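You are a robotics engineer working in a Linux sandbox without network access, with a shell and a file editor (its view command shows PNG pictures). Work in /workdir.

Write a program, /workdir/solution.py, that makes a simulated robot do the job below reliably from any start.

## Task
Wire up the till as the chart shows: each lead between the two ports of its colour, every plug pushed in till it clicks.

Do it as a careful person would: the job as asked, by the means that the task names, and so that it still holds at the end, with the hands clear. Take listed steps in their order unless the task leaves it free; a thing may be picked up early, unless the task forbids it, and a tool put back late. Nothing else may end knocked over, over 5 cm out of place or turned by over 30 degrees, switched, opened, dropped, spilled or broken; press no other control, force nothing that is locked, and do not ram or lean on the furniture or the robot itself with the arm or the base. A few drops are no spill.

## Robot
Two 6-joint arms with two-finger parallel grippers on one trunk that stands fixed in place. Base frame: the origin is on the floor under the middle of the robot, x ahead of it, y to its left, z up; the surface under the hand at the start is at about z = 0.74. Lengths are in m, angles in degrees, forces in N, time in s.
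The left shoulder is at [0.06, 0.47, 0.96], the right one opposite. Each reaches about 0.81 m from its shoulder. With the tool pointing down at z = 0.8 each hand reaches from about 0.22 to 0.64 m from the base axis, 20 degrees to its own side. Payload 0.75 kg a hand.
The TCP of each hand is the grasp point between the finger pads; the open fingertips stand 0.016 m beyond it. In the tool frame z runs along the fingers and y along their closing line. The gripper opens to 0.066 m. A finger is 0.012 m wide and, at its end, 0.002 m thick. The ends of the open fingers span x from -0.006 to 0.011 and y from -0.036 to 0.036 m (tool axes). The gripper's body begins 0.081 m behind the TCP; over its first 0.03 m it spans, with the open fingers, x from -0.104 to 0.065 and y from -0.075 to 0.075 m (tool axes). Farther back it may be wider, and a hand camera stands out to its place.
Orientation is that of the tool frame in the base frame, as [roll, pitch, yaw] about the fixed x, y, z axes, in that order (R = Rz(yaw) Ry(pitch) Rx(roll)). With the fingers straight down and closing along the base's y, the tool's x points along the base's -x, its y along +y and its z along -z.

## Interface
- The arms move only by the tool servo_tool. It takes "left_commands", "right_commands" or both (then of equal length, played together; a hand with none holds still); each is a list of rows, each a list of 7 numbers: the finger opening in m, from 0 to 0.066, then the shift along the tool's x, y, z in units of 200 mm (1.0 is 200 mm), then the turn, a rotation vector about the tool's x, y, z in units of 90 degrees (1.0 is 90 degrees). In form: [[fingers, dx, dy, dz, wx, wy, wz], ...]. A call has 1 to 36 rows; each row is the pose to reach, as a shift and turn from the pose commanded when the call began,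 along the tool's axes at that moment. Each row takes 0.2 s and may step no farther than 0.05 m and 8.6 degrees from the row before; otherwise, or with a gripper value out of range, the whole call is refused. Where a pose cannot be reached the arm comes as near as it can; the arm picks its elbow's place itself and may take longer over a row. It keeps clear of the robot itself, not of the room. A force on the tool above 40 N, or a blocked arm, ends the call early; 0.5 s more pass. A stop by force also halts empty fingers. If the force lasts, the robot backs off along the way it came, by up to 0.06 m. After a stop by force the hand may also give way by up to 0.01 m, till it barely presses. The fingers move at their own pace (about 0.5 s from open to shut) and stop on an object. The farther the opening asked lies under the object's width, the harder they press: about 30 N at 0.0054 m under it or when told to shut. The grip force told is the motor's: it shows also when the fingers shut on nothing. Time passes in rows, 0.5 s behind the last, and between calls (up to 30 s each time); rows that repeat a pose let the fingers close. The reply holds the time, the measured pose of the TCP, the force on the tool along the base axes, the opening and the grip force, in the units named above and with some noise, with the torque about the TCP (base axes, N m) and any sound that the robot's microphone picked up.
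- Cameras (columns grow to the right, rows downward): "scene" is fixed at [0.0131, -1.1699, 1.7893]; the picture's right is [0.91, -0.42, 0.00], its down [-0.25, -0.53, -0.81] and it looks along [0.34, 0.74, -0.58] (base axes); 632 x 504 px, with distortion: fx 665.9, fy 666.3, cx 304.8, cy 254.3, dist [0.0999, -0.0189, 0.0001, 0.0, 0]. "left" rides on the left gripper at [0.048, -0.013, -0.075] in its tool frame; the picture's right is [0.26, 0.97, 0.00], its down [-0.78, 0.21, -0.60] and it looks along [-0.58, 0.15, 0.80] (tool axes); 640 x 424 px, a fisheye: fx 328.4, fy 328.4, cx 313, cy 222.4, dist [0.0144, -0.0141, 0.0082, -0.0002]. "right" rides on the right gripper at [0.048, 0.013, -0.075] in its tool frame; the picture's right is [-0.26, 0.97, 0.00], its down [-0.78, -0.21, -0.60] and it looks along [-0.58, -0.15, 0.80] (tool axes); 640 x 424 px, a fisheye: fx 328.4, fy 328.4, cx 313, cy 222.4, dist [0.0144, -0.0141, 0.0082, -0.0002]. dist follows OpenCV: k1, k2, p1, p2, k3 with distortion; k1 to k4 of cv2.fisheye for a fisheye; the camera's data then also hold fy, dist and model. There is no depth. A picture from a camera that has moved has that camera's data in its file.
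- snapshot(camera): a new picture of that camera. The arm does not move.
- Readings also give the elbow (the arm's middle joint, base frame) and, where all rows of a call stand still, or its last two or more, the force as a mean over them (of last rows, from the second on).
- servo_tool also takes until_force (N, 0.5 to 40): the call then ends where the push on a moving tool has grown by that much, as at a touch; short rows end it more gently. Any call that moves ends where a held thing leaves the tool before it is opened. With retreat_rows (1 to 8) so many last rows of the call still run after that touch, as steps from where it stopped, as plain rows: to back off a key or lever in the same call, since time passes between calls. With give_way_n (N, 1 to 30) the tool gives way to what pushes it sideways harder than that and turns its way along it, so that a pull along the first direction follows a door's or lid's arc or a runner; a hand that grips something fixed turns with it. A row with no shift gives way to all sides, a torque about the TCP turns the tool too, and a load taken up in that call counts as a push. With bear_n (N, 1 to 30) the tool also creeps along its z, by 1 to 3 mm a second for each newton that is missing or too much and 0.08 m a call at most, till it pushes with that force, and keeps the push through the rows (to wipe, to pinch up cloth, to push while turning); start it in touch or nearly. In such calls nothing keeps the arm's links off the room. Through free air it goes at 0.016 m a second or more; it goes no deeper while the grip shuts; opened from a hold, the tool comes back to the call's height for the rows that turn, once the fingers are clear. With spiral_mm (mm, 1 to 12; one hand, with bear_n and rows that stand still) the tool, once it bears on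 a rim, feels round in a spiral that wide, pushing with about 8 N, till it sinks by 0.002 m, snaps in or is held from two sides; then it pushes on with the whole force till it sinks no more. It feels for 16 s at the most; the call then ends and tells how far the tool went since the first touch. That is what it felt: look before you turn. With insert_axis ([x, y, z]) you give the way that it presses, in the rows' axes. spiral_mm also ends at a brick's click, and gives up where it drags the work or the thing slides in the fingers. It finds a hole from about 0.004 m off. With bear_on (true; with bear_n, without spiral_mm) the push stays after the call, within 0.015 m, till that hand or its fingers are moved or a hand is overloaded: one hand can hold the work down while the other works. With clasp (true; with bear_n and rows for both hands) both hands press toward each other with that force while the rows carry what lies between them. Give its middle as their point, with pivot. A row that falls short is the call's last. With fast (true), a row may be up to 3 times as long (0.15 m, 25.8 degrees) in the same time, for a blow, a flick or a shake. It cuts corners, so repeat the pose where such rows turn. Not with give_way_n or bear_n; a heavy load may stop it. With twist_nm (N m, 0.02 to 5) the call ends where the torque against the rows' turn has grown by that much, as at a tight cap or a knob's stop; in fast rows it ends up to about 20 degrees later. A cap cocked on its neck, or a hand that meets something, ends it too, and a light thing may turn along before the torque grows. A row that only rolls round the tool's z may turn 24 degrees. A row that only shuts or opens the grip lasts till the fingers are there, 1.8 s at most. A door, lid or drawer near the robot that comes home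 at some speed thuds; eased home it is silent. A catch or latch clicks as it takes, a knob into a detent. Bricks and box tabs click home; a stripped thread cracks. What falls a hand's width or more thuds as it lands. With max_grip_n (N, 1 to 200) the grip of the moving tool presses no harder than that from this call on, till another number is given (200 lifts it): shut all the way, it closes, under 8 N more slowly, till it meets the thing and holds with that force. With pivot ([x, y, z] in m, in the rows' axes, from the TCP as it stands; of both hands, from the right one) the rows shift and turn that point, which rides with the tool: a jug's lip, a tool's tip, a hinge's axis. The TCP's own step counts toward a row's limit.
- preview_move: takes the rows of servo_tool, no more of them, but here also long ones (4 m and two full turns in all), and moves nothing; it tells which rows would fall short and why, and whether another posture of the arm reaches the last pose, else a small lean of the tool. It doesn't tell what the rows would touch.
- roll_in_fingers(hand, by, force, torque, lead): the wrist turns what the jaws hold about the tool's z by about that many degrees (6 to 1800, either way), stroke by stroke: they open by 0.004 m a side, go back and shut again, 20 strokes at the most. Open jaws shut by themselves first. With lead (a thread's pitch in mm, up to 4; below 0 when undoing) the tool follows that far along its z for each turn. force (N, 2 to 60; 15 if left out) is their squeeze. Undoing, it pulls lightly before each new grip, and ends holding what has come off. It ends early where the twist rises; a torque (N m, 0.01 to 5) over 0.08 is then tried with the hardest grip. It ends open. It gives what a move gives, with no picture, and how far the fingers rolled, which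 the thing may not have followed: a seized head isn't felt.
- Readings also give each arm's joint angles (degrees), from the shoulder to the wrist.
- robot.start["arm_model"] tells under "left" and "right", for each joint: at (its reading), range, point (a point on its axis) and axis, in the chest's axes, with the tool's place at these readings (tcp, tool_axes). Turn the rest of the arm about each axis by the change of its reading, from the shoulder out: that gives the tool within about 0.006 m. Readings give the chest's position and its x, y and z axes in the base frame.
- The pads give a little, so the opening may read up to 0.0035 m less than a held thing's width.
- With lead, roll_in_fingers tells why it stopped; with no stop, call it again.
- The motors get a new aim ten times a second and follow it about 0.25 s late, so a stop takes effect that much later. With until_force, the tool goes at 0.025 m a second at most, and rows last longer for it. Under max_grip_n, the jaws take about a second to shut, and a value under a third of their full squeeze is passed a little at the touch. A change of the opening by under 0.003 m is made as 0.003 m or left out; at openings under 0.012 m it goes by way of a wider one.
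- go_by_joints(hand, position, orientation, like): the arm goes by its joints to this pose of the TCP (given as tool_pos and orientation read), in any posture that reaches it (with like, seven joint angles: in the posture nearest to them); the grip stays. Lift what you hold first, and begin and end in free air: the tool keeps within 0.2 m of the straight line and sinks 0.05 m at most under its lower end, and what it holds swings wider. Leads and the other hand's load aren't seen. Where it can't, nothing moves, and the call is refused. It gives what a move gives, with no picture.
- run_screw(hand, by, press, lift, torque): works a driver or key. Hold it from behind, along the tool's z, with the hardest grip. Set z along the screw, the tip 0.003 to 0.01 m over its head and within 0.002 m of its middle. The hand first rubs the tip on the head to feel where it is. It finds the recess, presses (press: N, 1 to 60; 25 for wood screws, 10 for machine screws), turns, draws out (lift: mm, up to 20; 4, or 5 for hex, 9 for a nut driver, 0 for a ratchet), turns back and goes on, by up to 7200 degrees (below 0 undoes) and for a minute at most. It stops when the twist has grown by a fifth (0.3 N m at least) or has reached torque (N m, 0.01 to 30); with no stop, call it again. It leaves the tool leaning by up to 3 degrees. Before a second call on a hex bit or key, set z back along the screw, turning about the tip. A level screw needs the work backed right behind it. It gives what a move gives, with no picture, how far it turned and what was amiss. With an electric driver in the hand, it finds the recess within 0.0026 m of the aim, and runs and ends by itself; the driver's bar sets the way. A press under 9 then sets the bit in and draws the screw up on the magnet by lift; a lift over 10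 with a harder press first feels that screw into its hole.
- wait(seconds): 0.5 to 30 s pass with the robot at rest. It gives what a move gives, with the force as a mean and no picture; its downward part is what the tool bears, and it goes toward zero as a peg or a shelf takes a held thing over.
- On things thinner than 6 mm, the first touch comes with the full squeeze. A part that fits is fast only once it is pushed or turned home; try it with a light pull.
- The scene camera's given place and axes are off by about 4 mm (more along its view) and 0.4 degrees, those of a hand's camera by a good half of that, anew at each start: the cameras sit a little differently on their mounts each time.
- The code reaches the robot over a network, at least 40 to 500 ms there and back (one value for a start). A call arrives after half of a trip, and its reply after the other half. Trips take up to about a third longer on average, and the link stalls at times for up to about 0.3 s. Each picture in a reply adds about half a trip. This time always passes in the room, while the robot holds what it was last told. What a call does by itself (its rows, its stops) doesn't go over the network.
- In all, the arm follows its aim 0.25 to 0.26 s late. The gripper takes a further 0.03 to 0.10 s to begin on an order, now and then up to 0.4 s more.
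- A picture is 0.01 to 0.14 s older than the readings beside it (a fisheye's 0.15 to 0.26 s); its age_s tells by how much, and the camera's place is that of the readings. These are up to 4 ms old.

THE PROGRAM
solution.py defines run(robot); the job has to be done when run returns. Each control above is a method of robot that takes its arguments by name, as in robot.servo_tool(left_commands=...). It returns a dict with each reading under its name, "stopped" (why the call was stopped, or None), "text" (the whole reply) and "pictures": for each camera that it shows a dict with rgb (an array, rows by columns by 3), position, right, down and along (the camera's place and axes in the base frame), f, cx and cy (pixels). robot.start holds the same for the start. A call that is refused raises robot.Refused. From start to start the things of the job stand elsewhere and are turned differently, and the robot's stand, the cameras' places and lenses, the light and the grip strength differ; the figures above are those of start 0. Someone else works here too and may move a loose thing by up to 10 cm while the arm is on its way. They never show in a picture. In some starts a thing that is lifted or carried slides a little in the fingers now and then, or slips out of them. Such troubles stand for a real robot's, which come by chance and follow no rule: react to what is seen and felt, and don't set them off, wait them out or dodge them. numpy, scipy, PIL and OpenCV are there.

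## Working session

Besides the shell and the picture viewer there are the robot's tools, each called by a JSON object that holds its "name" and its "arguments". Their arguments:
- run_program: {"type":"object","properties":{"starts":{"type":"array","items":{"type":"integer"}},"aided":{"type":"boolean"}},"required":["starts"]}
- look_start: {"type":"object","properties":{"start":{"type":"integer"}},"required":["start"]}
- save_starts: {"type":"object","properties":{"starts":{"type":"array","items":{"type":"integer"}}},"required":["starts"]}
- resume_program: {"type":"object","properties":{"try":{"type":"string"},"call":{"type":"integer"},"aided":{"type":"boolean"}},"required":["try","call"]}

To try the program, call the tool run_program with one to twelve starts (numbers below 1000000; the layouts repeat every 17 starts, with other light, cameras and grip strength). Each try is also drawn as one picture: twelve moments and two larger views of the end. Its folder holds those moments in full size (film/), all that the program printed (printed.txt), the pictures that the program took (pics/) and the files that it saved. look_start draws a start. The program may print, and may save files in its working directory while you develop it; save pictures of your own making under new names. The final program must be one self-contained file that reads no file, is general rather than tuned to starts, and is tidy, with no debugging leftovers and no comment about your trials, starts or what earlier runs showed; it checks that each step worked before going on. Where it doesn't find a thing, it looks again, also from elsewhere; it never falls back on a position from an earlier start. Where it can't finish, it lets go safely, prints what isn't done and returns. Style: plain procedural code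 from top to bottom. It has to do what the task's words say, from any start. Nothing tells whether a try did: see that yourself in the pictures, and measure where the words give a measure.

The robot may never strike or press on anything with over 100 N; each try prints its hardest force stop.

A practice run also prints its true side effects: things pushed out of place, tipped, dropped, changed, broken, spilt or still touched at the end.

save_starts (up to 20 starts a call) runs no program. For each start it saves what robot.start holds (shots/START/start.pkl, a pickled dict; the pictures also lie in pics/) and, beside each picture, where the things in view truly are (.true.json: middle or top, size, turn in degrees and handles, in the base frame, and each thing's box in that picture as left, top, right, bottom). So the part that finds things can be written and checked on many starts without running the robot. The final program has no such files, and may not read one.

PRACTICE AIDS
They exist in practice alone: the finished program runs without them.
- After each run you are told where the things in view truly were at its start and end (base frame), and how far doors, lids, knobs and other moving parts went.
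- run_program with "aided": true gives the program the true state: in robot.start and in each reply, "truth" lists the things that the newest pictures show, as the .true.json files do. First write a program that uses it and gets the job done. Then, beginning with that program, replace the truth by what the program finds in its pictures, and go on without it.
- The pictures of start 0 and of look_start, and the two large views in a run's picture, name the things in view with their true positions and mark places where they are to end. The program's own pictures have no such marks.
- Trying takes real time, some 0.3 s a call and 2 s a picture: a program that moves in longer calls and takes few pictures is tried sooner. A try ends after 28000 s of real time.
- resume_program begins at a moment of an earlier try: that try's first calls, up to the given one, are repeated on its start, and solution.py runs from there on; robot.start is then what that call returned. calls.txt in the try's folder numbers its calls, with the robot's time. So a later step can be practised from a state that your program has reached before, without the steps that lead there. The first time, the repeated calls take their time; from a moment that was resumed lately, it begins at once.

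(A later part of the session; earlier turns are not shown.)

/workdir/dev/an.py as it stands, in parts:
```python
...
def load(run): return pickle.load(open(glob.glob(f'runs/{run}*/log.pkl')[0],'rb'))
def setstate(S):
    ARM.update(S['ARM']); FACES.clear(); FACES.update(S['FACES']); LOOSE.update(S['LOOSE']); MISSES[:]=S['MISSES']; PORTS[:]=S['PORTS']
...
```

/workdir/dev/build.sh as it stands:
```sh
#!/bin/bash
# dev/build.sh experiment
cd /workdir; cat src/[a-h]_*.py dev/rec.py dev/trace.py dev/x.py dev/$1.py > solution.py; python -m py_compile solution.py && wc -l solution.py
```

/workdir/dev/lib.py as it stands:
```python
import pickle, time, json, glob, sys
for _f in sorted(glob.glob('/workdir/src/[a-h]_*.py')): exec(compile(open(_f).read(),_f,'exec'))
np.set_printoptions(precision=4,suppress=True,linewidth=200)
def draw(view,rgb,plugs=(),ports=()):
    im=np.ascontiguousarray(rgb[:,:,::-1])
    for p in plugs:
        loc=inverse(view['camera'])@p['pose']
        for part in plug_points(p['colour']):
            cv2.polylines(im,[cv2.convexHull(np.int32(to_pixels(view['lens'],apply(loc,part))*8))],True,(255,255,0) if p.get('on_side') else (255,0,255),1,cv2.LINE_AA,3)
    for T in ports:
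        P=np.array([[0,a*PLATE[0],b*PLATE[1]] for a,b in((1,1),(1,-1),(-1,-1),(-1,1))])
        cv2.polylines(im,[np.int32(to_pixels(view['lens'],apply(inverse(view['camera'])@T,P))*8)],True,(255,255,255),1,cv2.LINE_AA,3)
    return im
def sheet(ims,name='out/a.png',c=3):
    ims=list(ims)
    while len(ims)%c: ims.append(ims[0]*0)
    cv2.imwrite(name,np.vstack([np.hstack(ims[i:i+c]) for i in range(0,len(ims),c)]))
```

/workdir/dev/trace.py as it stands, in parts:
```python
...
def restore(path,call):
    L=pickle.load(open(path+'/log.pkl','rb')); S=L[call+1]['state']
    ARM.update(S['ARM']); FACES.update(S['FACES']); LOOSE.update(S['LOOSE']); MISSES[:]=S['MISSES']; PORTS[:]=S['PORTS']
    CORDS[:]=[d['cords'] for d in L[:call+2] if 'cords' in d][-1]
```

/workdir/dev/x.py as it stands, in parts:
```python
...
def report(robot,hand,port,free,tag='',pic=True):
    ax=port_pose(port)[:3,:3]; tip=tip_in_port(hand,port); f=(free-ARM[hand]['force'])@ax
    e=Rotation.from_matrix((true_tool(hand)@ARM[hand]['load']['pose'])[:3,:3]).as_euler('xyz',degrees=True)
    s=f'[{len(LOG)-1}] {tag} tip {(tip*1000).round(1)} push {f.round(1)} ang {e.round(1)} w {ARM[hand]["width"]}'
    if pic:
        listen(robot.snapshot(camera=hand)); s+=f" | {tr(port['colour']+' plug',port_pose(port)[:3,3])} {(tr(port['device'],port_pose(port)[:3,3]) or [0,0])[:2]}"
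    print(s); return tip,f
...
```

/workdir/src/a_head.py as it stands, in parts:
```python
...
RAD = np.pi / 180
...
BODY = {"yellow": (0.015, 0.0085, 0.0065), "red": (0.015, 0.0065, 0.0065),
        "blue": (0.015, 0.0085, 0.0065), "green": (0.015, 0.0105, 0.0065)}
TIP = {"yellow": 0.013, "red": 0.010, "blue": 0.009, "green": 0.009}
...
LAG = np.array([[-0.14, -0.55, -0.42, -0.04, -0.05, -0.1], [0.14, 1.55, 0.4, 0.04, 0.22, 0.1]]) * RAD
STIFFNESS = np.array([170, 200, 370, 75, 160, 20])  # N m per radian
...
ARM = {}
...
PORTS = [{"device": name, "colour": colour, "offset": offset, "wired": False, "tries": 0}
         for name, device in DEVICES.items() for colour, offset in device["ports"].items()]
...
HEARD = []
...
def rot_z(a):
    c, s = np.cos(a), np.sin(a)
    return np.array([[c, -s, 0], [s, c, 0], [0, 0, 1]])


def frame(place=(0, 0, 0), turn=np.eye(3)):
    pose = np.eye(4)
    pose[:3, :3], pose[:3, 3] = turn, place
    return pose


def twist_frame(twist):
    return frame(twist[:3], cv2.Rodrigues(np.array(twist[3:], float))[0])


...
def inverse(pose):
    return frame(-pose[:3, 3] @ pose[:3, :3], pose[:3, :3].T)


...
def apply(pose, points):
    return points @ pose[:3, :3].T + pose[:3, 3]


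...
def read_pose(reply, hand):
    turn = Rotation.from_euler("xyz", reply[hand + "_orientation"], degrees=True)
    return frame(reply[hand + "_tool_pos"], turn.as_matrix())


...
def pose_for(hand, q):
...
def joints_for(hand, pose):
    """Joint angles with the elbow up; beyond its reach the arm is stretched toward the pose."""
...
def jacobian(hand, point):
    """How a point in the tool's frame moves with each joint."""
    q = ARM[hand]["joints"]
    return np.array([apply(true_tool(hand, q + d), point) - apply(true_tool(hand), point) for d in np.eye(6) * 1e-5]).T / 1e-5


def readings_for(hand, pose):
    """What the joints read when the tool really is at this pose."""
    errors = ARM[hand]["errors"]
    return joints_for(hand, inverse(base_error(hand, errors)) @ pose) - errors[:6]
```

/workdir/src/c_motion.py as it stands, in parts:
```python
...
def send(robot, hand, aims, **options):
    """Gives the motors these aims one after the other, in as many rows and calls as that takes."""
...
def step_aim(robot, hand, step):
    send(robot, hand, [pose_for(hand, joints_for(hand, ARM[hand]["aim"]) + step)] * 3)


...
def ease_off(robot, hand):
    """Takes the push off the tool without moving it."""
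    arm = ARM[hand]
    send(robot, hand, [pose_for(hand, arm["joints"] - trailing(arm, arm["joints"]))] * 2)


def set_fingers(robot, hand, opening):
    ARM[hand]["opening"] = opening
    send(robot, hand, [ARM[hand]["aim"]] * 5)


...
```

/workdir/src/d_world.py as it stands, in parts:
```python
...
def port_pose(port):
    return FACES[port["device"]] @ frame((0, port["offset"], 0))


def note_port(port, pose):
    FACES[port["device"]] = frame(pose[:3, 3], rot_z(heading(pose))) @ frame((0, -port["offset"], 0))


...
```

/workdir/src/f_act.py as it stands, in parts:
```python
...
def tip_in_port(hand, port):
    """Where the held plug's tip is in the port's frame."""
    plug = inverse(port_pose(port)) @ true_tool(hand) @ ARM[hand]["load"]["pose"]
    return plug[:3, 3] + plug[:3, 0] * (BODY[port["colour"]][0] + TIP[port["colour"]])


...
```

```bash
cd /workdir && sed -E 's/ \(\[0.619.*//' runs/014_start0/printed.txt | cut -c1-220 | head -60
```

```text
[7] push tip [-1.5  0.   0.1] push [ 0.2 -0.2  0. ] ang [-0.  -0.5  1. ] w 0.0198
[8] push tip [-0.8  0.1 -0.1] push [0.3 0.  0.3] ang [-0.  -0.5  1. ] w 0.0198
[9] push tip [-0.   0.2 -0.2] push [0.6 0.3 0.1] ang [-0.1 -0.5  1. ] w 0.0198
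[10] push tip [ 0.3  0.2 -0.2] push [ 1.5 -0.1 -0. ] ang [-0.1 -0.4  1.1] w 0.0198 | ([0.495, -0.153, 0.785], 1.0, 91, [0.778, 0.792])
[12] push tip [ 1.   0.4 -0.3] push [ 3.2  0.9 -0.9] ang [-0.1 -0.3  1.1] w 0.0198 | ([0.496, -0.153, 0.785], 1.0, 91, [0.778, 0.792])
[14] push tip [ 1.   0.5 -0.3] push [ 6.2  2.3 -1.7] ang [-0.2  0.   1.1] w 0.0198 | ([0.496, -0.153, 0.785], 1.0, 90, [0.778, 0.792])
[16] push tip [ 1.8  0.1 -0.4] push [ 5.4  0.8 -0.9] ang [-0.4  0.1  0.8] w 0.0198 | ([0.497, -0.154, 0.785], 1.0, 90, [0.778, 0.791])
[18] push tip [ 2.6 -0.5 -0.3] push [ 8.   1.9 -1.1] ang [-0.5  0.1  0.7] w 0.0198 | ([0.497, -0.154, 0.785], 1.0, 90, [0.778, 0.791])
[20] push tip [ 3.  -0.6 -0.3] push [11.1  2.9 -2.9] ang [-0.5  0.3  0.7] w 0.0198 | ([0.498, -0.154, 0.785], 1.0, 90, [0.778, 0.791])
[22] push tip [ 3.8 -0.4 -0.3] push [ 7.9 -1.5 -1.6] ang [-0.3  0.4  0.6] w 0.0198 | ([0.498, -0.154, 0.785], 1.0, 90, [0.778, 0.792])
[24] push tip [ 4.1 -0.4 -0.3] push [10.2 -0.1 -0.1] ang [-0.5  0.5  0.5] w 0.0198 | ([0.499, -0.154, 0.785], 1.0, 90, [0.778, 0.792])
[26] eased tip [ 4.1 -0.5 -0.3] push [-1.1 -1.6 -1.9] ang [-0.5  0.5  0.4] w 0.0198 | ([0.499, -0.154, 0.785], 1.0, 90, [0.778, 0.792])
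[28] opened tip [ 4.4 -0.9 -0.3] push [-0.7 -0.6 -0.1] ang [-0.6  0.6  0.2] w 0.0258 | ([0.499, -0.154, 0.785], 0.0, 90, [0.778, 0.792])
[30] shut tip [ 4.6 -1.  -0.3] push [-1.6 -1.6 -0.6] ang [-0.6  0.6  0.2] w 0.0201 | ([0.499, -0.154, 0.785], 2.0, 90, [0.778, 0.792])
[31] push tip [ 4.6 -1.  -0.3] push [-1.6 -1.6 -0.6] ang [-0.6  0.6  0.2] w 0.0201 | ([0.499, -0.154, 0.785], 2.0, 90, [0.778, 0.792])
[33] push tip [ 4.7 -1.  -0.5] push [-2.  -2.7 -1.3] ang [-0.7  0.7  0.4] w 0.0201 | ([0.499, -0.154, 0.785], 2.0, 90, [0.778, 0.792])
[35] push tip [ 4.7 -0.8 -0.5] push [ 5.2  4.  -0.8] ang [-0.8  1.   0.1] w 0.0198 | ([0.499, -0.154, 0.785], 1.0, 90, [0.778, 0.792])
[37] push tip [ 4.8 -0.7 -0.6] push [-0.9 -3.7 -3.8] ang [-0.8  1.   0.2] w 0.0198 | ([0.499, -0.154, 0.785], 1.0, 90, [0.778, 0.792])
[39] push tip [ 4.9 -0.5 -0.8] push [ 6.   2.7 -2.1] ang [-0.9  1.1  0.5] w 0.0198 | ([0.499, -0.154, 0.785], 1.0, 90, [0.778, 0.792])
[41] push tip [ 5.  -0.4 -0.8] push [12.9  6.6 -1.5] ang [-0.8  1.2  0.4] w 0.0198 | ([0.499, -0.154, 0.785], 1.0, 90, [0.778, 0.792])
[43] push tip [ 5.1 -0.4 -0.8] push [15.5  5.4 -2. ] ang [-0.8  1.3  0.3] w 0.0198 | ([0.499, -0.154, 0.785], 1.0, 90, [0.778, 0.792])
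[45] push tip [ 5.7 -0.5 -1. ] push [11.8 -0.7 -1.7] ang [-0.9  1.6  0.1] w 0.0198 | ([0.499, -0.154, 0.785], 0.0, 89, [0.778, 0.792])
[47] eased tip [ 5.6 -0.6 -0.9] push [-0.8 -2.6 -2.2] ang [-1.   1.6 -0.1] w 0.0198 | ([0.499, -0.154, 0.785], 0.0, 89, [0.778, 0.792])
[49] opened tip [ 5.7 -0.9 -1.6] push [-2.  -1.8 -0.4] ang [-1.1  1.6 -0. ] w 0.0258 | ([0.499, -0.154, 0.785], 0.0, 89, [0.778, 0.792])
[51] shut tip [ 5.9 -1.1 -1.8] push [-1.6 -1.7 -0.3] ang [-1.3  1.7 -0.1] w 0.0201 | ([0.499, -0.154, 0.785], 1.0, 89, [0.778, 0.792])
[52] push tip [ 5.9 -1.1 -1.8] push [-1.6 -1.7 -0.3] ang [-1.3  1.7 -0.1] w 0.0201 | ([0.499, -0.154, 0.785], 1.0, 89, [0.778, 0.792])
[54] push tip [ 6.  -1.  -1.8] push [-1.1 -2.2 -2.2] ang [-1.3  1.7  0.1] w 0.0198 | ([0.499, -0.154, 0.785], 1.0, 89, [0.778, 0.792])
[56] push tip [ 6.  -0.9 -1.9] push [ 1.7  0.9 -2.1] ang [-1.3  2.  -0.1] w 0.0198 | ([0.499, -0.154, 0.785], 1.0, 89, [0.778, 0.792])
[58] push tip [ 6.1 -0.7 -2. ] push [ 8.   5.3 -1.4] ang [-1.3  2.2 -0.1] w 0.0198 | ([0.499, -0.154, 0.785], 1.0, 89, [0.778, 0.792])
[60] push tip [ 6.  -0.7 -2. ] push [ 9.7  3.8 -1. ] ang [-1.3  2.3 -0.3] w 0.0198 | ([0.499, -0.154, 0.785], 0.0, 89, [0.778, 0.792])
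[62] push tip [ 6.2 -0.9 -1.9] push [ 9.  -0.5 -2.3] ang [-1.3  2.4 -0.4] w 0.0198 | ([0.499, -0.154, 0.785], 0.0, 89, [0.778, 0.792])
[64] push tip [ 6.3 -0.8 -1.9] push [15.1  4.5 -1.9] ang [-1.5  2.6 -0.2] w 0.0198 | ([0.499, -0.154, 0.785], 0.0, 89, [0.778, 0.793])
[66] push tip [ 6.3 -0.8 -2. ] push [11.4 -0.9 -2.5] ang [-1.5  2.6 -0.4] w 0.0198 | ([0.499, -0.154, 0.785], 0.0, 89, [0.778, 0.793])
[68] push tip [ 8.2 -0.8 -2.2] push [15.9  3.3 -0.1] ang [-1.5  2.6 -0.6] w 0.0198 | ([0.501, -0.154, 0.785], 0.0, 89, [0.778, 0.793])
[70] eased tip [ 8.3 -0.9 -2.1] push [ 1.3 -0.4 -2.2] ang [-1.6  2.7 -0.6] w 0.0198 | ([0.502, -0.154, 0.785], 0.0, 89, [0.778, 0.793])
[72] opened tip [ 8.6 -1.5 -3.2] push [ 0.7  0.1 -0.1] ang [-1.8  2.8 -0.6] w 0.0258 | ([0.502, -0.154, 0.785], 0.0, 89, [0.778, 0.793])
[74] shut tip [ 8.8 -1.5 -3.3] push [-7.6 -7.7 -1.4] ang [-1.7  2.8 -0.6] w 0.0201 | ([0.502, -0.154, 0.785], 1.0, 89, [0.778, 0.792])
[75] push tip [ 8.8 -1.5 -3.3] push [-7.6 -7.7 -1.4] ang [-1.7  2.8 -0.6] w 0.0201 | ([0.502, -0.154, 0.785], 1.0, 89, [0.778, 0.792])
[77] push tip [ 8.7 -1.3 -3.3] push [-2.5 -0.8 -0.3] ang [-1.8  2.9 -0.6] w 0.0201 | ([0.502, -0.154, 0.785], 1.0, 89, [0.778, 0.792])
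[79] push tip [ 8.8 -1.1 -3.4] push [3.3 5.2 0.6] ang [-1.8  3.1 -0.5] w 0.0198 | ([0.502, -0.154, 0.785], 1.0, 89, [0.778, 0.792])
[81] push tip [ 8.9 -1.1 -3.5] push [-1.4 -2.1 -2.4] ang [-1.8  3.1 -0.5] w 0.0198 | ([0.502, -0.154, 0.785], 0.0, 89, [0.778, 0.792])
[83] push tip [ 8.9 -1.  -3.6] push [ 8.7  7.2 -0.4] ang [-2.   3.3 -0.6] w 0.0198 | ([0.502, -0.154, 0.785], 0.0, 89, [0.778, 0.792])
[85] push tip [ 9.  -0.9 -4. ] push [11.3  5.1 -2.5] ang [-2.   3.4 -0.7] w 0.0198 | ([0.502, -0.154, 0.785], 0.0, 89, [0.778, 0.792])
[87] push tip [ 9.1 -1.  -4. ] push [13.9  3.9 -2.7] ang [-2.1  3.5 -0.8] w 0.0198 | ([0.502, -0.154, 0.785], 0.0, 89, [0.778, 0.792])
[89] push tip [ 9.  -1.  -4.1] push [14.1  1.1 -1.4] ang [-2.1  3.6 -0.9] w 0.0198 | ([0.502, -0.154, 0.785], 0.0, 89, [0.778, 0.792])
[91] push tip [ 9.2 -1.  -4.2] push [18.   2.5 -0.9] ang [-2.2  3.9 -1. ] w 0.0198 | ([0.502, -0.154, 0.785], 0.0, 89, [0.778, 0.793])
[93] push tip [ 9.2 -0.9 -4.3] push [20.4  3.3 -2.4] ang [-2.3  4.  -1.1] w 0.0198 | ([0.502, -0.154, 0.785], 0.0, 89, [0.778, 0.792])
[95] eased tip [ 9.1 -1.  -4.2] push [ 2.6  1.3 -0.2] ang [-2.4  4.1 -1.2] w 0.0198 | ([0.502, -0.154, 0.785], 0.0, 89, [0.778, 0.792])
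[97] opened tip [ 9.7 -1.  -4.7] push [ 1.1  0.8 -0.2] ang [-2.5  4.2 -1.2] w 0.0258 | ([0.502, -0.154, 0.785], -1.0, 89, [0.778, 0.792])
[99] shut tip [ 9.9 -0.9 -4.7] push [-0.9 -1.2  0.2] ang [-2.5  4.2 -1.2] w 0.0198 | ([0.502, -0.154, 0.785], 0.0, 89, [0.778, 0.792])
[101] eased tip [ 9.9 -0.9 -4.7] push [-1.2 -1.5 -0.4] ang [-2.6  4.2 -1.2] w 0.0198 | ([0.502, -0.154, 0.785], 0.0, 89, [0.778, 0.792])
[103] opened tip [10.1 -1.  -4.7] push [-0.9 -1.  -0.1] ang [-2.6  4.2 -1.3] w 0.0258 | ([0.502, -0.154, 0.785], 0.0, 89, [0.778, 0.792])
```

```bash
cd /workdir && cat >> dev/x.py <<'E'
def tip_local(hand):
    l=ARM[hand]['load']; return apply(l['pose'],np.array([BODY[l['colour']][0]+TIP[l['colour']],0,0]))
def approach2(robot,hand,port,off,turn=np.eye(3)):
    arm=ARM[hand]; free=[]; leads=[]
    while len(free)<15 and (tip:=tip_in_port(hand,port))[0]<-0.003:
        want=line(hand,port,tip[0]+np.clip(-0.4*tip[0],0.002,0.004),tip[1:]+0.6*(off-tip[1:]),turn)
        step=readings_for(hand,want)-arm['joints']; back=step*arm['way']<0
        step[1:3]*=~back[1:3]
        if back[0] and abs(step[0])>0.05*RAD:
            arm['way'][0]*=-1; step[0]+=0.6*arm['way'][0]*(LAG[1,0]-LAG[0,0])
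        step_aim(robot,hand,step); free.append(arm['force']); leads.append(joints_for(hand,arm['aim'])-arm['joints'])
    print('leads',(np.array(leads)/RAD).round(2))
    return np.median(free[-4:],axis=0),np.median(leads[-4:],axis=0)
def line(hand,port,depth,off,turn=np.eye(3)):
    c=port['colour']
    return port_pose(port)@frame((depth,*off),turn)@frame((-BODY[c][0]-TIP[c],0,0))@inverse(ARM[hand]['load']['pose'])
def press2(robot,hand,port,free,lead,off,turn=np.eye(3),most=24,n=30,step=0.0012,pic=True,upto=0.02):
    arm=ARM[hand]; ax=port_pose(port)[:3,:3]; HEARD.clear()
    for k in range(n):
        J=jacobian(hand,tip_local(hand)); F=np.linalg.solve(J[:,:3].T,(STIFFNESS*(joints_for(hand,arm['aim'])-arm['joints']-lead))[:3])@ax
        tip,f=report(robot,hand,port,free,f'F {F.round(1)}',pic and tip_in_port(hand,port)[0]>0.002 and k%2==0)
        if F[0]>most or tip[0]>upto or any('snap' in s for s in HEARD): break
        aim=readings_for(hand,line(hand,port,tip[0]+step,off,turn))+lead+max(F[0],0)*ax[:,0]@J/STIFFNESS
        send(robot,hand,[pose_for(hand,aim)]*3)
    return any('snap' in s for s in HEARD)
E
cat > dev/e9.py <<'E'
def main(robot):
    restore('/workdir/runs/013_start0',41); hand='right'; arm=ARM[hand]
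    port=[p for p in PORTS if p['colour']=='green' and p['device']=='till'][0]
    note_port(port,frame((0.52205,-0.1568,0.7856),rot_z(0.0*RAD))); off=np.zeros(2)
    free,lead=approach2(robot,hand,port,off)
    press2(robot,hand,port,free,lead,off,most=30,n=40)
    ease_off(robot,hand); report(robot,hand,port,free,'eased')
    set_fingers(robot,hand,0.026); report(robot,hand,port,free,'opened')
E
dev/build.sh e9
```

```text
1429 solution.py
```

{"name": "resume_program", "arguments": {"try": "013_start0", "call": 41, "aided": true}}

```text
start 0: the program ran to its end; ended at 209 s after 51 calls; force stops 0; side effects: none; picture: runs/015_start0/film.png
truly, at the start (base frame, m): yellow lead middle [0.45, 0.235, 0.743]; yellow plug middle [0.405, 0.101, 0.746], turned 164.0 degrees; yellow plug middle [0.451, 0.087, 0.746], turned 164.0 degrees; red lead middle [0.376, 0.342, 0.743]; red plug middle [0.338, 0.202, 0.746], turned 174.0 degrees; red plug middle [0.386, 0.197, 0.746], turned 175.0 degrees; blue lead middle [0.28, -0.233, 0.743]; blue plug middle [0.259, -0.089, 0.746], turned -1.0 degrees; blue plug middle [0.307, -0.09, 0.746], turned -1.0 degrees; green lead middle [0.364, -0.125, 0.743]; green plug middle [0.276, -0.01, 0.746], turned 26.0 degrees; green plug middle [0.319, 0.011, 0.746], turned 26.0 degrees; receipt printer middle [0.582, 0.152, 0.807], turned -90.0 degrees; till computer middle [0.619, -0.083, 0.868], turned -90.0 degrees
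truly, at the end (base frame, m): yellow lead middle [0.45, 0.235, 0.743]; yellow plug middle [0.405, 0.101, 0.746], turned 164.0 degrees; yellow plug middle [0.451, 0.087, 0.746], turned 164.0 degrees; red lead middle [0.376, 0.342, 0.743]; red plug middle [0.338, 0.202, 0.746], turned 174.0 degrees; red plug middle [0.386, 0.197, 0.746], turned 175.0 degrees; blue lead middle [0.279, -0.233, 0.743]; blue plug middle [0.259, -0.089, 0.746], turned -1.0 degrees; blue plug middle [0.306, -0.091, 0.747], turned -1.0 degrees; green lead middle [0.351, -0.159, 0.743]; green plug middle [0.278, -0.013, 0.746], turned 28.0 degrees; green plug middle [0.493, -0.15, 0.746], turned -104.0 degrees; till computer middle [0.619, -0.083, 0.868], turned -90.0 degrees; counter scale middle [0.572, -0.367, 0.788], turned -115.0 degrees; receipt printer middle [0.582, 0.152, 0.807], turned -90.0 degrees; cash drawer middle [0.638, 0.382, 0.785], turned -91.0 degrees
8] ang [-0.2  0.3 -0.1] w 0.0198
[25] F [-4.4 -3.9  2.5] tip [ 0.9  0.7 -0.4] push [-3.6 -6.8 -4.7] ang [-0.2  0.3 -0.1] w 0.0198
[26] F [-4.9 -4.3  2.9] tip [ 1.   0.7 -0.5] push [-3.1 -6.7 -4.6] ang [-0.2  0.3 -0.1] w 0.0198
[27] F [-4.4 -3.9  2.6] tip [ 1.   0.7 -0.5] push [-0.4 -3.3 -4. ] ang [-0.2  0.3 -0.1] w 0.0198
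[28] F [-4.4 -3.9  2.6] tip [ 1.   0.7 -0.5] push [ 0.9 -2.2 -3.6] ang [-0.2  0.3 -0.1] w 0.0198
[29] F [-4.9 -4.4  2.9] tip [ 1.   0.7 -0.5] push [ 0.7 -2.8 -3.7] ang [-0.2  0.3 -0.2] w 0.0198
[30] F [-6.8 -5.5  3.7] tip [ 0.9  0.7 -0.6] push [ 0.5 -2.8 -4. ] ang [-0.2  0.4 -0.2] w 0.0198
[31] F [-7.5 -5.9  4.1] tip [ 1.   0.7 -0.6] push [ 0.2 -3.1 -3.9] ang [-0.2  0.4 -0.2] w 0.0198
[32] F [-6.9 -5.6  3.8] tip [ 1.   0.7 -0.6] push [-0.  -3.2 -4.1] ang [-0.2  0.4 -0.2] w 0.0198
[33] F [-6.9 -5.6  3.8] tip [ 1.   0.7 -0.6] push [-0.2 -3.8 -3.9] ang [-0.2  0.4 -0.2] w 0.0198
[34] F [-7.  -5.6  3.9] tip [ 1.   0.7 -0.7] push [-0.3 -3.9 -4.1] ang [-0.2  0.4 -0.2] w 0.0198
[35] F [-7.  -5.6  3.9] tip [ 1.   0.7 -0.7] push [-0.6 -3.8 -3.9] ang [-0.2  0.4 -0.2] w 0.0198
[36] F [-7.  -5.6  3.9] tip [ 1.   0.7 -0.7] push [-0.8 -4.  -4.2] ang [-0.2  0.4 -0.2] w 0.0198
[37] F [-7.  -5.6  3.9] tip [ 1.   0.7 -0.7] push [-1.  -4.4 -3.9] ang [-0.2  0.4 -0.2] w 0.0198
[38] F [-7.  -5.6  3.9] tip [ 1.   0.7 -0.7] push [-0.5 -4.2 -4.1] ang [-0.2  0.4 -0.2] w 0.0198
[39] F [-7.  -5.6  3.9] tip [ 1.   0.7 -0.7] push [-1.  -4.6 -4.2] ang [-0.2  0.4 -0.2] w 0.0198
[40] F [-7.  -5.6  3.9] tip [ 1.   0.7 -0.7] push [-1.  -4.2 -3.9] ang [-0.2  0.4 -0.2] w 0.0198
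[41] F [-7.  -5.6  4. ] tip [ 1.   0.7 -0.8] push [-1.6 -4.5 -3.9] ang [-0.2  0.4 -0.2] w 0.0198
[42] F [-7.6 -6.   4.3] tip [ 1.1  0.7 -0.8] push [-1.3 -4.7 -4.1] ang [-0.2  0.4 -0.2] w 0.0198
[43] F [-7.  -5.6  4. ] tip [ 1.1  0.7 -0.8] push [-1.4 -4.8 -4.1] ang [-0.2  0.4 -0.2] w 0.0198
[44] F [-7.  -5.6  4. ] tip [ 1.1  0.7 -0.8] push [-1.7 -4.9 -3.8] ang [-0.2  0.4 -0.2] w 0.0198
[45] F [-7.  -5.6  4. ] tip [ 1.1  0.7 -0.8] push [-1.7 -4.9 -4. ] ang [-0.2  0.4 -0.2] w 0.0198
[46] F [-7.  -5.6  4. ] tip [ 1.1  0.7 -0.8] push [-1.8 -4.9 -4. ] ang [-0.2  0.4 -0.2] w 0.0198
[48] eased tip [ 1.   0.5 -0.7] push [ 1.2 -0.6 -1.9] ang [-0.3  0.5 -0.2] w 0.0198 | ([0.496, -0.153, 0.784], 0.0, 91, [0.778, 0.791]) ([0.619, -0.083, 0.868], 0.0)
[50] opened tip [ 1.2  0.4 -0.6] push [-2.  -1.5  0.1] ang [-0.3  0.5 -0.3] w 0.0258 | ([0.493, -0.15, 0.746], -14.0, 90, [0.74, 0.753]) ([0.619, -0.083, 0.868], 0.0)
```

```bash
cd /workdir && cat > dev/p.sh <<'E'
#!/bin/bash
# print the newest (or given) run's output
cd /workdir; d=$(ls -d runs/${1}* | tail -1); echo $d; sed -E 's/ \(\[0.619, -0.083.*//' $d/printed.txt | cut -c1-${2:-230}
E
chmod +x dev/p.sh; dev/p.sh
```

```text
runs/015_start0
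leads [[-0.08  0.46 -0.17  0.26 -0.26 -0.14]
 [-0.06  0.43 -0.16  0.01 -0.48  0.02]
 [ 0.    0.53 -0.23 -0.25 -0.39  0.14]
 [-0.03  0.58 -0.36  0.2  -0.27 -0.03]
 [-0.09  0.63 -0.71  0.25  0.18 -0.06]
 [-0.19  0.49 -0.29  0.2  -0.28  0.01]
 [-0.25  0.43 -0.15  0.43 -0.52 -0.34]]
[7] F [-3.6 -3.2  2.2] tip [-1.8  0.2  0.2] push [ 0.5 -0.2 -0. ] ang [-0.2 -0.  -0.2] w 0.0198
[8] F [-1.7 -1.7  1.2] tip [-0.7 -0.2 -0.1] push [0.3 0.5 0.1] ang [-0.2 -0.  -0.2] w 0.0198
[9] F [-4.2 -3.7  2.3] tip [0.4 0.6 0.2] push [ 1.3  0.8 -0.4] ang [-0.1 -0.  -0.3] w 0.0198
[10] F [-1.3 -2.1  0.9] tip [0.6 0.7 0.1] push [ 2.1  1.  -0.5] ang [-0.1  0.1 -0.3] w 0.0198
[11] F [-0.4 -1.6  0.5] tip [0.6 0.7 0. ] push [ 1.7  0.1 -1.5] ang [-0.1  0.1 -0.3] w 0.0198
[12] F [-4.7 -4.7  2.7] tip [ 0.6  0.8 -0. ] push [ 1.6 -0.4 -1.6] ang [-0.2  0.2 -0.4] w 0.0198
[13] F [-5.5 -5.1  3. ] tip [ 0.7  0.8 -0. ] push [ 0.9 -1.  -2.3] ang [-0.2  0.2 -0.4] w 0.0198
[14] F [-4.9 -4.8  2.8] tip [ 0.7  0.8 -0. ] push [ 0.3 -1.2 -2.7] ang [-0.2  0.2 -0.4] w 0.0198
[15] F [-4.9 -4.8  2.8] tip [ 0.7  0.8 -0.1] push [ 0.2 -1.7 -2.8] ang [-0.2  0.2 -0.4] w 0.0198
[16] F [-4.9 -4.8  2.8] tip [ 0.7  0.8 -0.1] push [ 0.3 -2.3 -3.1] ang [-0.2  0.2 -0.4] w 0.0198
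[17] F [-5.5 -5.1  3.1] tip [ 0.8  0.8 -0.1] push [-0.1 -2.4 -3.6] ang [-0.2  0.2 -0.4] w 0.0198
[18] F [-5.  -4.8  2.9] tip [ 0.8  0.8 -0.2] push [ 2.  -0.7 -3.7] ang [-0.2  0.2 -0.4] w 0.0198
[19] F [-6.7 -5.7  3.7] tip [ 0.9  0.8 -0.3] push [-4.5 -7.7 -5.4] ang [-0.2  0.3 -0.1] w 0.0198
[20] F [-5.2 -4.6  2.9] tip [ 0.9  0.7 -0.3] push [-4.3 -7.6 -4.9] ang [-0.2  0.3 -0. ] w 0.0198
[21] F [-5.2 -4.6  2.9] tip [ 0.9  0.7 -0.3] push [-3.9 -7.6 -5.1] ang [-0.2  0.3 -0. ] w 0.0198
[22] F [-5.2 -4.7  3. ] tip [ 0.9  0.7 -0.4] push [-3.5 -7.4 -5. ] ang [-0.2  0.3 -0. ] w 0.0198
[23] F [-5.2 -4.6  3. ] tip [ 0.9  0.7 -0.4] push [-3.5 -7.2 -4.7] ang [-0.2  0.3 -0. ] w 0.0198
[24] F [-5.8 -5.1  3.3] tip [ 0.9  0.7 -0.4] push [-3.6 -7.  -4.8] ang [-0.2  0.3 -0.1] w 0.0198
[25] F [-4.4 -3.9  2.5] tip [ 0.9  0.7 -0.4] push [-3.6 -6.8 -4.7] ang [-0.2  0.3 -0.1] w 0.0198
[26] F [-4.9 -4.3  2.9] tip [ 1.   0.7 -0.5] push [-3.1 -6.7 -4.6] ang [-0.2  0.3 -0.1] w 0.0198
[27] F [-4.4 -3.9  2.6] tip [ 1.   0.7 -0.5] push [-0.4 -3.3 -4. ] ang [-0.2  0.3 -0.1] w 0.0198
[28] F [-4.4 -3.9  2.6] tip [ 1.   0.7 -0.5] push [ 0.9 -2.2 -3.6] ang [-0.2  0.3 -0.1] w 0.0198
[29] F [-4.9 -4.4  2.9] tip [ 1.   0.7 -0.5] push [ 0.7 -2.8 -3.7] ang [-0.2  0.3 -0.2] w 0.0198
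[30] F [-6.8 -5.5  3.7] tip [ 0.9  0.7 -0.6] push [ 0.5 -2.8 -4. ] ang [-0.2  0.4 -0.2] w 0.0198
[31] F [-7.5 -5.9  4.1] tip [ 1.   0.7 -0.6] push [ 0.2 -3.1 -3.9] ang [-0.2  0.4 -0.2] w 0.0198
[32] F [-6.9 -5.6  3.8] tip [ 1.   0.7 -0.6] push [-0.  -3.2 -4.1] ang [-0.2  0.4 -0.2] w 0.0198
[33] F [-6.9 -5.6  3.8] tip [ 1.   0.7 -0.6] push [-0.2 -3.8 -3.9] ang [-0.2  0.4 -0.2] w 0.0198
[34] F [-7.  -5.6  3.9] tip [ 1.   0.7 -0.7] push [-0.3 -3.9 -4.1] ang [-0.2  0.4 -0.2] w 0.0198
[35] F [-7.  -5.6  3.9] tip [ 1.   0.7 -0.7] push [-0.6 -3.8 -3.9] ang [-0.2  0.4 -0.2] w 0.0198
[36] F [-7.  -5.6  3.9] tip [ 1.   0.7 -0.7] push [-0.8 -4.  -4.2] ang [-0.2  0.4 -0.2] w 0.0198
[37] F [-7.  -5.6  3.9] tip [ 1.   0.7 -0.7] push [-1.  -4.4 -3.9] ang [-0.2  0.4 -0.2] w 0.0198
[38] F [-7.  -5.6  3.9] tip [ 1.   0.7 -0.7] push [-0.5 -4.2 -4.1] ang [-0.2  0.4 -0.2] w 0.0198
[39] F [-7.  -5.6  3.9] tip [ 1.   0.7 -0.7] push [-1.  -4.6 -4.2] ang [-0.2  0.4 -0.2] w 0.0198
[40] F [-7.  -5.6  3.9] tip [ 1.   0.7 -0.7] push [-1.  -4.2 -3.9] ang [-0.2  0.4 -0.2] w 0.0198
[41] F [-7.  -5.6  4. ] tip [ 1.   0.7 -0.8] push [-1.6 -4.5 -3.9] ang [-0.2  0.4 -0.2] w 0.0198
[42] F [-7.6 -6.   4.3] tip [ 1.1  0.7 -0.8] push [-1.3 -4.7 -4.1] ang [-0.2  0.4 -0.2] w 0.0198
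[43] F [-7.  -5.6  4. ] tip [ 1.1  0.7 -0.8] push [-1.4 -4.8 -4.1] ang [-0.2  0.4 -0.2] w 0.0198
[44] F [-7.  -5.6  4. ] tip [ 1.1  0.7 -0.8] push [-1.7 -4.9 -3.8] ang [-0.2  0.4 -0.2] w 0.0198
[45] F [-7.  -5.6  4. ] tip [ 1.1  0.7 -0.8] push [-1.7 -4.9 -4. ] ang [-0.2  0.4 -0.2] w 0.0198
[46] F [-7.  -5.6  4. ] tip [ 1.1  0.7 -0.8] push [-1.8 -4.9 -4. ] ang [-0.2  0.4 -0.2] w 0.0198
[48] eased tip [ 1.   0.5 -0.7] push [ 1.2 -0.6 -1.9] ang [-0.3  0.5 -0.2] w 0.0198 | ([0.496, -0.153, 0.784], 0.0, 91, [0.778, 0.791])
[50] opened tip [ 1.2  0.4 -0.6] push [-2.  -1.5  0.1] ang [-0.3  0.5 -0.3] w 0.0258 | ([0.493, -0.15, 0.746], -14.0, 90, [0.74, 0.753])
```

```bash
cd /workdir && cat > dev/t29.py <<'E'
exec(open('dev/an.py').read())
L=load(sys.argv[1]); h=sys.argv[2]; a,b=int(sys.argv[3]),int(sys.argv[4]); pq=pa=None
for i in range(a,b):
    d=L[i]
    if d['call']!='servo_tool' or h+'_commands' not in d['kw']: continue
    setstate(d['state']); row=np.array(d['kw'][h+'_commands'][-1])
    aim=joints_for(h,ARM[h]['aim']@twist_frame(np.r_[row[1:4]*0.2,row[4:]*np.pi/2])); q=joints_for(h,read_pose(d,h))
    rep=np.delete(np.array(d[h+'_joint angles']),2)
    if pq is not None: print(i,'daim',((aim-pa)/RAD).round(2),'dq',((q-pq)/RAD).round(2),'lead',((aim-q)/RAD).round(2),'q-rep',(q/RAD-rep).round(2)[:3],d.get(h+'_mean force'))
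    pq,pa=q,aim
E
python dev/t29.py 015 right 1 16; python dev/t29.py 014 right 1 26;  python dev/t29.py 013 left 248 275
```

```text
2 daim [-0.41  0.48 -0.75  0.55 -0.1  -0.84] dq [-0.43  0.52 -0.76  0.8   0.11 -1.  ] lead [-0.06  0.43 -0.16  0.01 -0.48  0.02] q-rep [ 0.02  0.03 -0.02] [-9.24, -8.12, 2.99]
3 daim [-0.25  0.39 -0.68 -0.03 -0.06 -0.32] dq [-0.31  0.29 -0.61  0.22 -0.14 -0.44] lead [ 0.    0.53 -0.23 -0.25 -0.39  0.14] q-rep [ 0.01 -0.08  0.07] [-8.75, -7.47, 2.94]
4 daim [-0.24  0.54 -0.98  0.06  0.42 -0.51] dq [-0.21  0.49 -0.85 -0.38  0.3  -0.35] lead [-0.03  0.58 -0.36  0.2  -0.27 -0.03] q-rep [-0.    0.01  0.03] [-9.43, -8.73, 2.61]
5 daim [-0.38  0.54 -1.09  0.77  0.46 -0.86] dq [-0.32  0.5  -0.73  0.72  0.01 -0.82] lead [-0.09  0.63 -0.71  0.25  0.18 -0.06] q-rep [0.08 0.01 0.1 ] [-9.49, -8.32, 3.14]
6 daim [-0.18  0.33 -0.8   0.16  0.55 -0.26] dq [-0.08  0.47 -1.22  0.21  1.   -0.33] lead [-0.19  0.49 -0.29  0.2  -0.28  0.01] q-rep [ 0.   -0.02  0.07] [-9.62, -8.48, 2.02]
7 daim [-0.25  0.12 -0.17  0.15 -0.18 -0.3 ] dq [-0.18  0.18 -0.31 -0.07  0.06  0.04] lead [-0.25  0.43 -0.15  0.43 -0.52 -0.34] q-rep [ 0.02 -0.04  0.07] [-10.06, -8.22, 2.62]
8 daim [-0.09  0.17 -0.25  0.11  0.05 -0.28] dq [-0.12  0.12 -0.16  0.06  0.   -0.17] lead [-0.22  0.47 -0.24  0.49 -0.47 -0.44] q-rep [-0.01 -0.02  0.  ] [-9.87, -8.95, 2.47]
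9 daim [-0.09  0.13 -0.26  0.08  0.09 -0.17] dq [-0.04  0.16 -0.38  0.17  0.14 -0.13] lead [-0.27  0.45 -0.12  0.4  -0.52 -0.49] q-rep [-0.04 -0.06  0.02] [-10.87, -9.15, 2.99]
10 daim [-0.09  0.13 -0.26  0.08  0.09 -0.17] dq [-0.03  0.06 -0.15  0.18  0.13 -0.19] lead [-0.33  0.52 -0.23  0.31 -0.56 -0.47] q-rep [-0.08 -0.    0.07] [-11.66, -9.38, 3.15]
11 daim [-0.01  0.02 -0.04  0.01  0.01 -0.03] dq [ 0.    0.01  0.   -0.01 -0.01  0.01] lead [-0.34  0.53 -0.27  0.32 -0.53 -0.51] q-rep [-0.08 -0.09  0.08] [-11.27, -8.51, 4.09]
12 daim [-0.  0. -0.  0.  0. -0.] dq [ 0.03  0.09 -0.2   0.04  0.28  0.06] lead [-0.37  0.44 -0.07  0.28 -0.82 -0.57] q-rep [-0.05 -0.   -0.02] [-11.14, -7.96, 4.23]
13 daim [ 0.   -0.    0.01 -0.   -0.    0.01] dq [-0.01  0.01 -0.02  0.01  0.01 -0.02] lead [-0.36  0.43 -0.04  0.27 -0.83 -0.54] q-rep [-0.05  0.01 -0.04] [-10.45, -7.39, 4.89]
14 daim [-0.01  0.01 -0.02  0.01  0.01 -0.02] dq [0. 0. 0. 0. 0. 0.] lead [-0.37  0.44 -0.07  0.28 -0.82 -0.56] q-rep [-0.05  0.01  0.06] [-9.87, -7.18, 5.34]
15 daim [ 0.  0.  0. -0. -0. -0.] dq [ 0.    0.01  0.   -0.01 -0.01  0.01] lead [-0.37  0.43 -0.07  0.28 -0.81 -0.57] q-rep [-0.05  0.02  0.06] [-9.76, -6.73, 5.46]
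2 daim [-0.32  0.54 -0.88  0.28  0.21 -0.6 ] dq [-0.37  0.5  -0.76  0.07  0.11 -0.55] lead [-0.03  0.6  -0.47  0.28  0.1  -0.01] q-rep [ 0.04 -0.05  0.04] [-9.32, -8.55, 2.33]
3 daim [-0.28  0.54 -0.97  0.32  0.31 -0.62] dq [-0.25  0.52 -1.02  0.35  0.37 -0.63] lead [-0.07  0.62 -0.42  0.25  0.04 -0.  ] q-rep [-0.01 -0.03  0.02] [-9.83, -8.99, 2.17]
4 daim [-0.33  0.49 -0.88  0.3   0.25 -0.64] dq [-0.31  0.52 -0.84  0.27  0.19 -0.58] lead [-0.09  0.59 -0.46  0.28  0.1  -0.06] q-rep [-0.01 -0.02  0.08] [-9.79, -8.52, 2.36]
5 daim [-0.32  0.44 -0.87  0.32  0.3  -0.66] dq [-0.25  0.36 -0.71  0.39  0.3  -0.63] lead [-0.16  0.67 -0.62  0.21  0.11 -0.09] q-rep [-0.06 -0.05  0.07] [-9.7, -8.75, 2.66]
6 daim [-0.24  0.3  -0.62  0.24  0.23 -0.48] dq [-0.24  0.35 -0.69  0.25  0.23 -0.5 ] lead [-0.16  0.61 -0.55  0.2   0.1  -0.08] q-rep [ 0.   -0.1   0.08] [-9.99, -8.64, 2.46]
7 daim [-0.17  0.2  -0.43  0.17  0.16 -0.35] dq [-0.22  0.22 -0.53  0.23  0.21 -0.46] lead [-0.11  0.59 -0.45  0.14  0.05  0.03] q-rep [-0.02  0.02  0.05] [-10.08, -8.36, 2.43]
8 daim [-0.1   0.15 -0.27  0.09  0.09 -0.19] dq [-0.05  0.11 -0.18  0.05  0.04 -0.1 ] lead [-0.16  0.62 -0.55  0.19  0.1  -0.06] q-rep [ 0.04 -0.06  0.08] [-10.15, -8.63, 2.18]
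9 daim [-0.1   0.13 -0.27  0.1   0.09 -0.2 ] dq [-0.02  0.15 -0.27 -0.03  0.18 -0.03] lead [-0.24  0.61 -0.55  0.32  0.02 -0.23] q-rep [ 0.01 -0.02  0.01] [-10.52, -8.9, 2.37]
10 daim [-0.1   0.13 -0.27  0.1   0.1  -0.2 ] dq [-0.07  0.06 -0.15  0.22  0.09 -0.35] lead [-0.27  0.67 -0.67  0.19  0.03 -0.08] q-rep [ 0.05 -0.06  0.06] [-11.43, -8.48, 2.48]
12 daim [-0.1   0.12 -0.26  0.1   0.1  -0.2 ] dq [-0.06  0.13 -0.28  0.22  0.18 -0.27] lead [-0.31  0.67 -0.65  0.07 -0.06 -0.02] q-rep [-0.02 -0.03 -0.02] [-13.11, -9.51, 3.37]
14 daim [-0.17  0.09 -0.29  0.05  0.12 -0.16] dq [-0.04  0.12 -0.35  0.4   0.46 -0.4 ] lead [-0.44  0.63 -0.59 -0.28 -0.4   0.22] q-rep [-0.05 -0.01  0.03] [-16.09, -10.87, 4.13]
16 daim [-0.27  0.05 -0.28  0.    0.16 -0.12] dq [-0.02  0.19 -0.39 -0.03  0.46  0.13] lead [-0.69  0.49 -0.48 -0.25 -0.71 -0.03] q-rep [ 0.03 -0.02 -0.06] [-15.28, -9.38, 3.37]
18 daim [-0.15  0.08 -0.29  0.05  0.12 -0.16] dq [-0.06  0.08 -0.18 -0.06  0.18  0.06] lead [-0.78  0.5  -0.59 -0.14 -0.77 -0.25] q-rep [-0.04 -0.04  0.06] [-17.9, -10.57, 3.55]
20 daim [-0.25  0.09 -0.28  0.02  0.15 -0.13] dq [-0.09  0.09 -0.26  0.35  0.25 -0.4 ] lead [-0.93  0.5  -0.61 -0.47 -0.87  0.03] q-rep [-0.03 -0.05  0.  ] [-20.97, -11.57, 5.32]
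22 daim [-0.32 -0.03 -0.3  -0.05  0.17 -0.09] dq [-0.11  0.1  -0.23  0.34  0.05 -0.21] lead [-1.14  0.36 -0.68 -0.85 -0.75  0.14] q-rep [-0.04 -0.05 -0.03] [-17.81, -7.13, 4.01]
24 daim [ 0.02 -0.   -0.35  0.09  0.04 -0.23] dq [ 0.03  0.13 -0.31 -0.    0.39 -0.02] lead [-1.15  0.22 -0.72 -0.76 -1.1  -0.07] q-rep [-0.02 -0.01 -0.04] [-20.1, -8.55, 2.52]
250 daim [-0.32  0.45 -0.62  0.25  0.18 -0.49] dq [-0.35  0.68 -0.93  0.39  0.11 -0.71] lead [-0.11  0.43 -0.33 -0.07  0.15  0.01] q-rep [ 0.04  0.1  -0.05] [-9.05, 9.37, 2.31]
251 daim [-0.36  0.38 -0.81  0.34  0.26 -0.72] dq [-0.36  0.27 -0.64  0.19  0.1  -0.68] lead [-0.11  0.54 -0.5   0.07  0.31 -0.03] q-rep [-0.02  0.07  0.01] [-8.94, 9.46, 2.35]
252 daim [-0.35  0.44 -0.81  0.31  0.22 -0.67] dq [-0.36  0.38 -0.72  0.3   0.15 -0.67] lead [-0.11  0.59 -0.59  0.09  0.38 -0.04] q-rep [ 0.02 -0.04 -0.01] [-9.17, 9.08, 1.96]
253 daim [-0.35  0.44 -0.83  0.32  0.23 -0.67] dq [-0.31  0.52 -1.    0.31  0.39 -0.67] lead [-0.15  0.52 -0.41  0.09  0.22 -0.03] q-rep [ 0.02 -0.03 -0.02] [-9.26, 9.39, 2.26]
254 daim [-0.37  0.41 -0.77  0.3   0.2  -0.68] dq [-0.38  0.43 -0.66  0.37  0.09 -0.72] lead [-0.14  0.5  -0.52  0.02  0.33  0.01] q-rep [0.03 0.01 0.02] [-9.32, 9.04, 2.04]
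255 daim [-0.24  0.25 -0.59  0.25  0.23 -0.51] dq [-0.24  0.18 -0.57  0.35  0.2  -0.52] lead [-0.14  0.57 -0.54 -0.08  0.36  0.02] q-rep [-0.   -0.01 -0.05] [-9.79, 9.82, 2.33]
256 daim [-0.19  0.22 -0.38  0.14  0.09 -0.33] dq [-0.17  0.22 -0.28  0.1  -0.05 -0.35] lead [-0.16  0.57 -0.65 -0.03  0.5   0.04] q-rep [0.02 0.01 0.07] [-9.34, 9.6, 2.21]
257 daim [-0.18  0.18 -0.4   0.17  0.14 -0.36] dq [-0.2   0.21 -0.58  0.27  0.25 -0.51] lead [-0.14  0.54 -0.47 -0.14  0.4   0.18] q-rep [ 0.02  0.01 -0.01] [-9.82, 9.61, 2.08]
258 daim [-0.12  0.13 -0.21  0.08  0.04 -0.2 ] dq [-0.09  0.09 -0.12  0.04 -0.01 -0.12] lead [-0.17  0.59 -0.56 -0.1   0.44  0.11] q-rep [ 0.03 -0.   -0.03] [-9.74, 9.2, 2.08]
259 daim [-0.11  0.13 -0.23  0.09  0.06 -0.2 ] dq [-0.17  0.18 -0.22  0.1   0.14 -0.16] lead [-0.12  0.53 -0.58 -0.11  0.36  0.07] q-rep [-0.03 -0.02 -0.04] [-10.06, 9.71, 2.33]
260 daim [-0.08  0.14 -0.32  0.12  0.14 -0.21] dq [-0.04  0.05 -0.08  0.02  0.01 -0.06] lead [-0.16  0.62 -0.81 -0.02  0.49 -0.08] q-rep [ 0.03  0.04 -0.02] [-11.65, 10.37, 3.29]
261 daim [-0.2  -0.   -0.28  0.02  0.11 -0.16] dq [-0.12  0.12 -0.44  0.56  0.46 -0.65] lead [-0.24  0.49 -0.66 -0.56  0.14  0.42] q-rep [ 0.01 -0.04  0.04] [-13.77, 11.46, 2.83]
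262 daim [-0.34  0.09 -0.22 -0.    0.18 -0.1 ] dq [-0.02  0.2  -0.53  0.37  0.69 -0.43] lead [-0.56  0.38 -0.35 -0.93 -0.37  0.75] q-rep [-0.02 -0.04  0.01] [-14.0, 9.62, 2.45]
263 daim [-0.1   0.09 -0.27  0.08  0.08 -0.2 ] dq [-0.    0.15 -0.3   0.12  0.3  -0.05] lead [-0.65  0.32 -0.33 -0.97 -0.6   0.6 ] q-rep [-0.02  0.01  0.02] [-15.65, 10.51, 3.6]
264 daim [-0.21 -0.04 -0.29 -0.    0.11 -0.15] dq [-0.06  0.03 -0.07  0.09 -0.04 -0.04] lead [-0.8   0.25 -0.55 -1.06 -0.44  0.5 ] q-rep [ 0.02 -0.06  0.05] [-15.66, 8.42, 3.16]
265 daim [ 0.07 -0.04 -0.35  0.1  -0.01 -0.26] dq [-0.13  0.11 -0.21  0.41  0.09 -0.38] lead [-0.6   0.09 -0.69 -1.37 -0.54  0.62] q-rep [-0.01  0.05  0.04] [-18.42, 11.29, 3.22]
266 daim [-0.31  0.03 -0.25 -0.02  0.17 -0.1 ] dq [-0.    0.04 -0.03 -0.14 -0.06  0.12] lead [-0.91  0.08 -0.91 -1.25 -0.31  0.4 ] q-rep [-0.01 -0.    0.11] [-20.16, 12.3, 3.48]
267 daim [-0.45  0.03 -0.23 -0.07  0.22 -0.05] dq [-0.04  0.12 -0.28  0.13  0.3  -0.1 ] lead [-1.32 -0.01 -0.86 -1.45 -0.39  0.45] q-rep [-0.06  0.01 -0.07] [-22.97, 11.03, 2.24]
268 daim [-0.27  0.16 -0.22  0.03  0.16 -0.12] dq [-0.01  0.06 -0.12  0.01  0.08  0.06] lead [-1.58  0.1  -0.97 -1.42 -0.31  0.27] q-rep [-0.06  0.07  0.02] [-24.47, 10.97, 3.71]
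269 daim [-0.26 -0.05 -0.29 -0.02  0.14 -0.12] dq [-0.19  0.14 -0.35  0.23  0.22 -0.51] lead [-1.66 -0.09 -0.91 -1.68 -0.39  0.65] q-rep [ 0.05  0.01 -0.03] [-23.99, 9.58, 1.99]
270 daim [-0.08  0.15 -0.26  0.1   0.08 -0.2 ] dq [-0.11  0.12 -0.24  0.06  0.1  -0.09] lead [-1.63 -0.06 -0.93 -1.64 -0.41  0.54] q-rep [0.04 0.04 0.02] [-24.37, 10.67, 1.73]
271 daim [-0.22  0.22 -0.21  0.06  0.15 -0.14] dq [-0.12  0.06 -0.14  0.05  0.07 -0.08] lead [-1.73  0.1  -1.   -1.63 -0.33  0.48] q-rep [ 0.02 -0.01  0.08] [-25.94, 10.06, 2.77]
272 daim [-0.14  0.06 -0.28  0.05  0.1  -0.17] dq [-0.86  0.4  -0.71  0.19  0.19 -0.65] lead [-1.01 -0.24 -0.58 -1.77 -0.42  0.96] q-rep [-0.04 -0.   -0.02] [-19.83, 8.86, 0.35]
273 daim [ 0.02  0.37 -0.22  0.19  0.07 -0.23] dq [-0.03  0.05 -0.04 -0.15 -0.03  0.18] lead [-0.96  0.08 -0.76 -1.43 -0.32  0.55] q-rep [ 0.03 -0.05  0.03] [-16.98, 7.16, 2.5]
274 daim [ 0.25  0.02 -0.38  0.18 -0.06 -0.33] dq [-0.01  0.24 -0.42 -0.24  0.14  0.13] lead [-0.7  -0.14 -0.72 -1.   -0.52  0.09] q-rep [ 0.02 -0.02  0.02] [-19.94, 12.53, 1.13]
```

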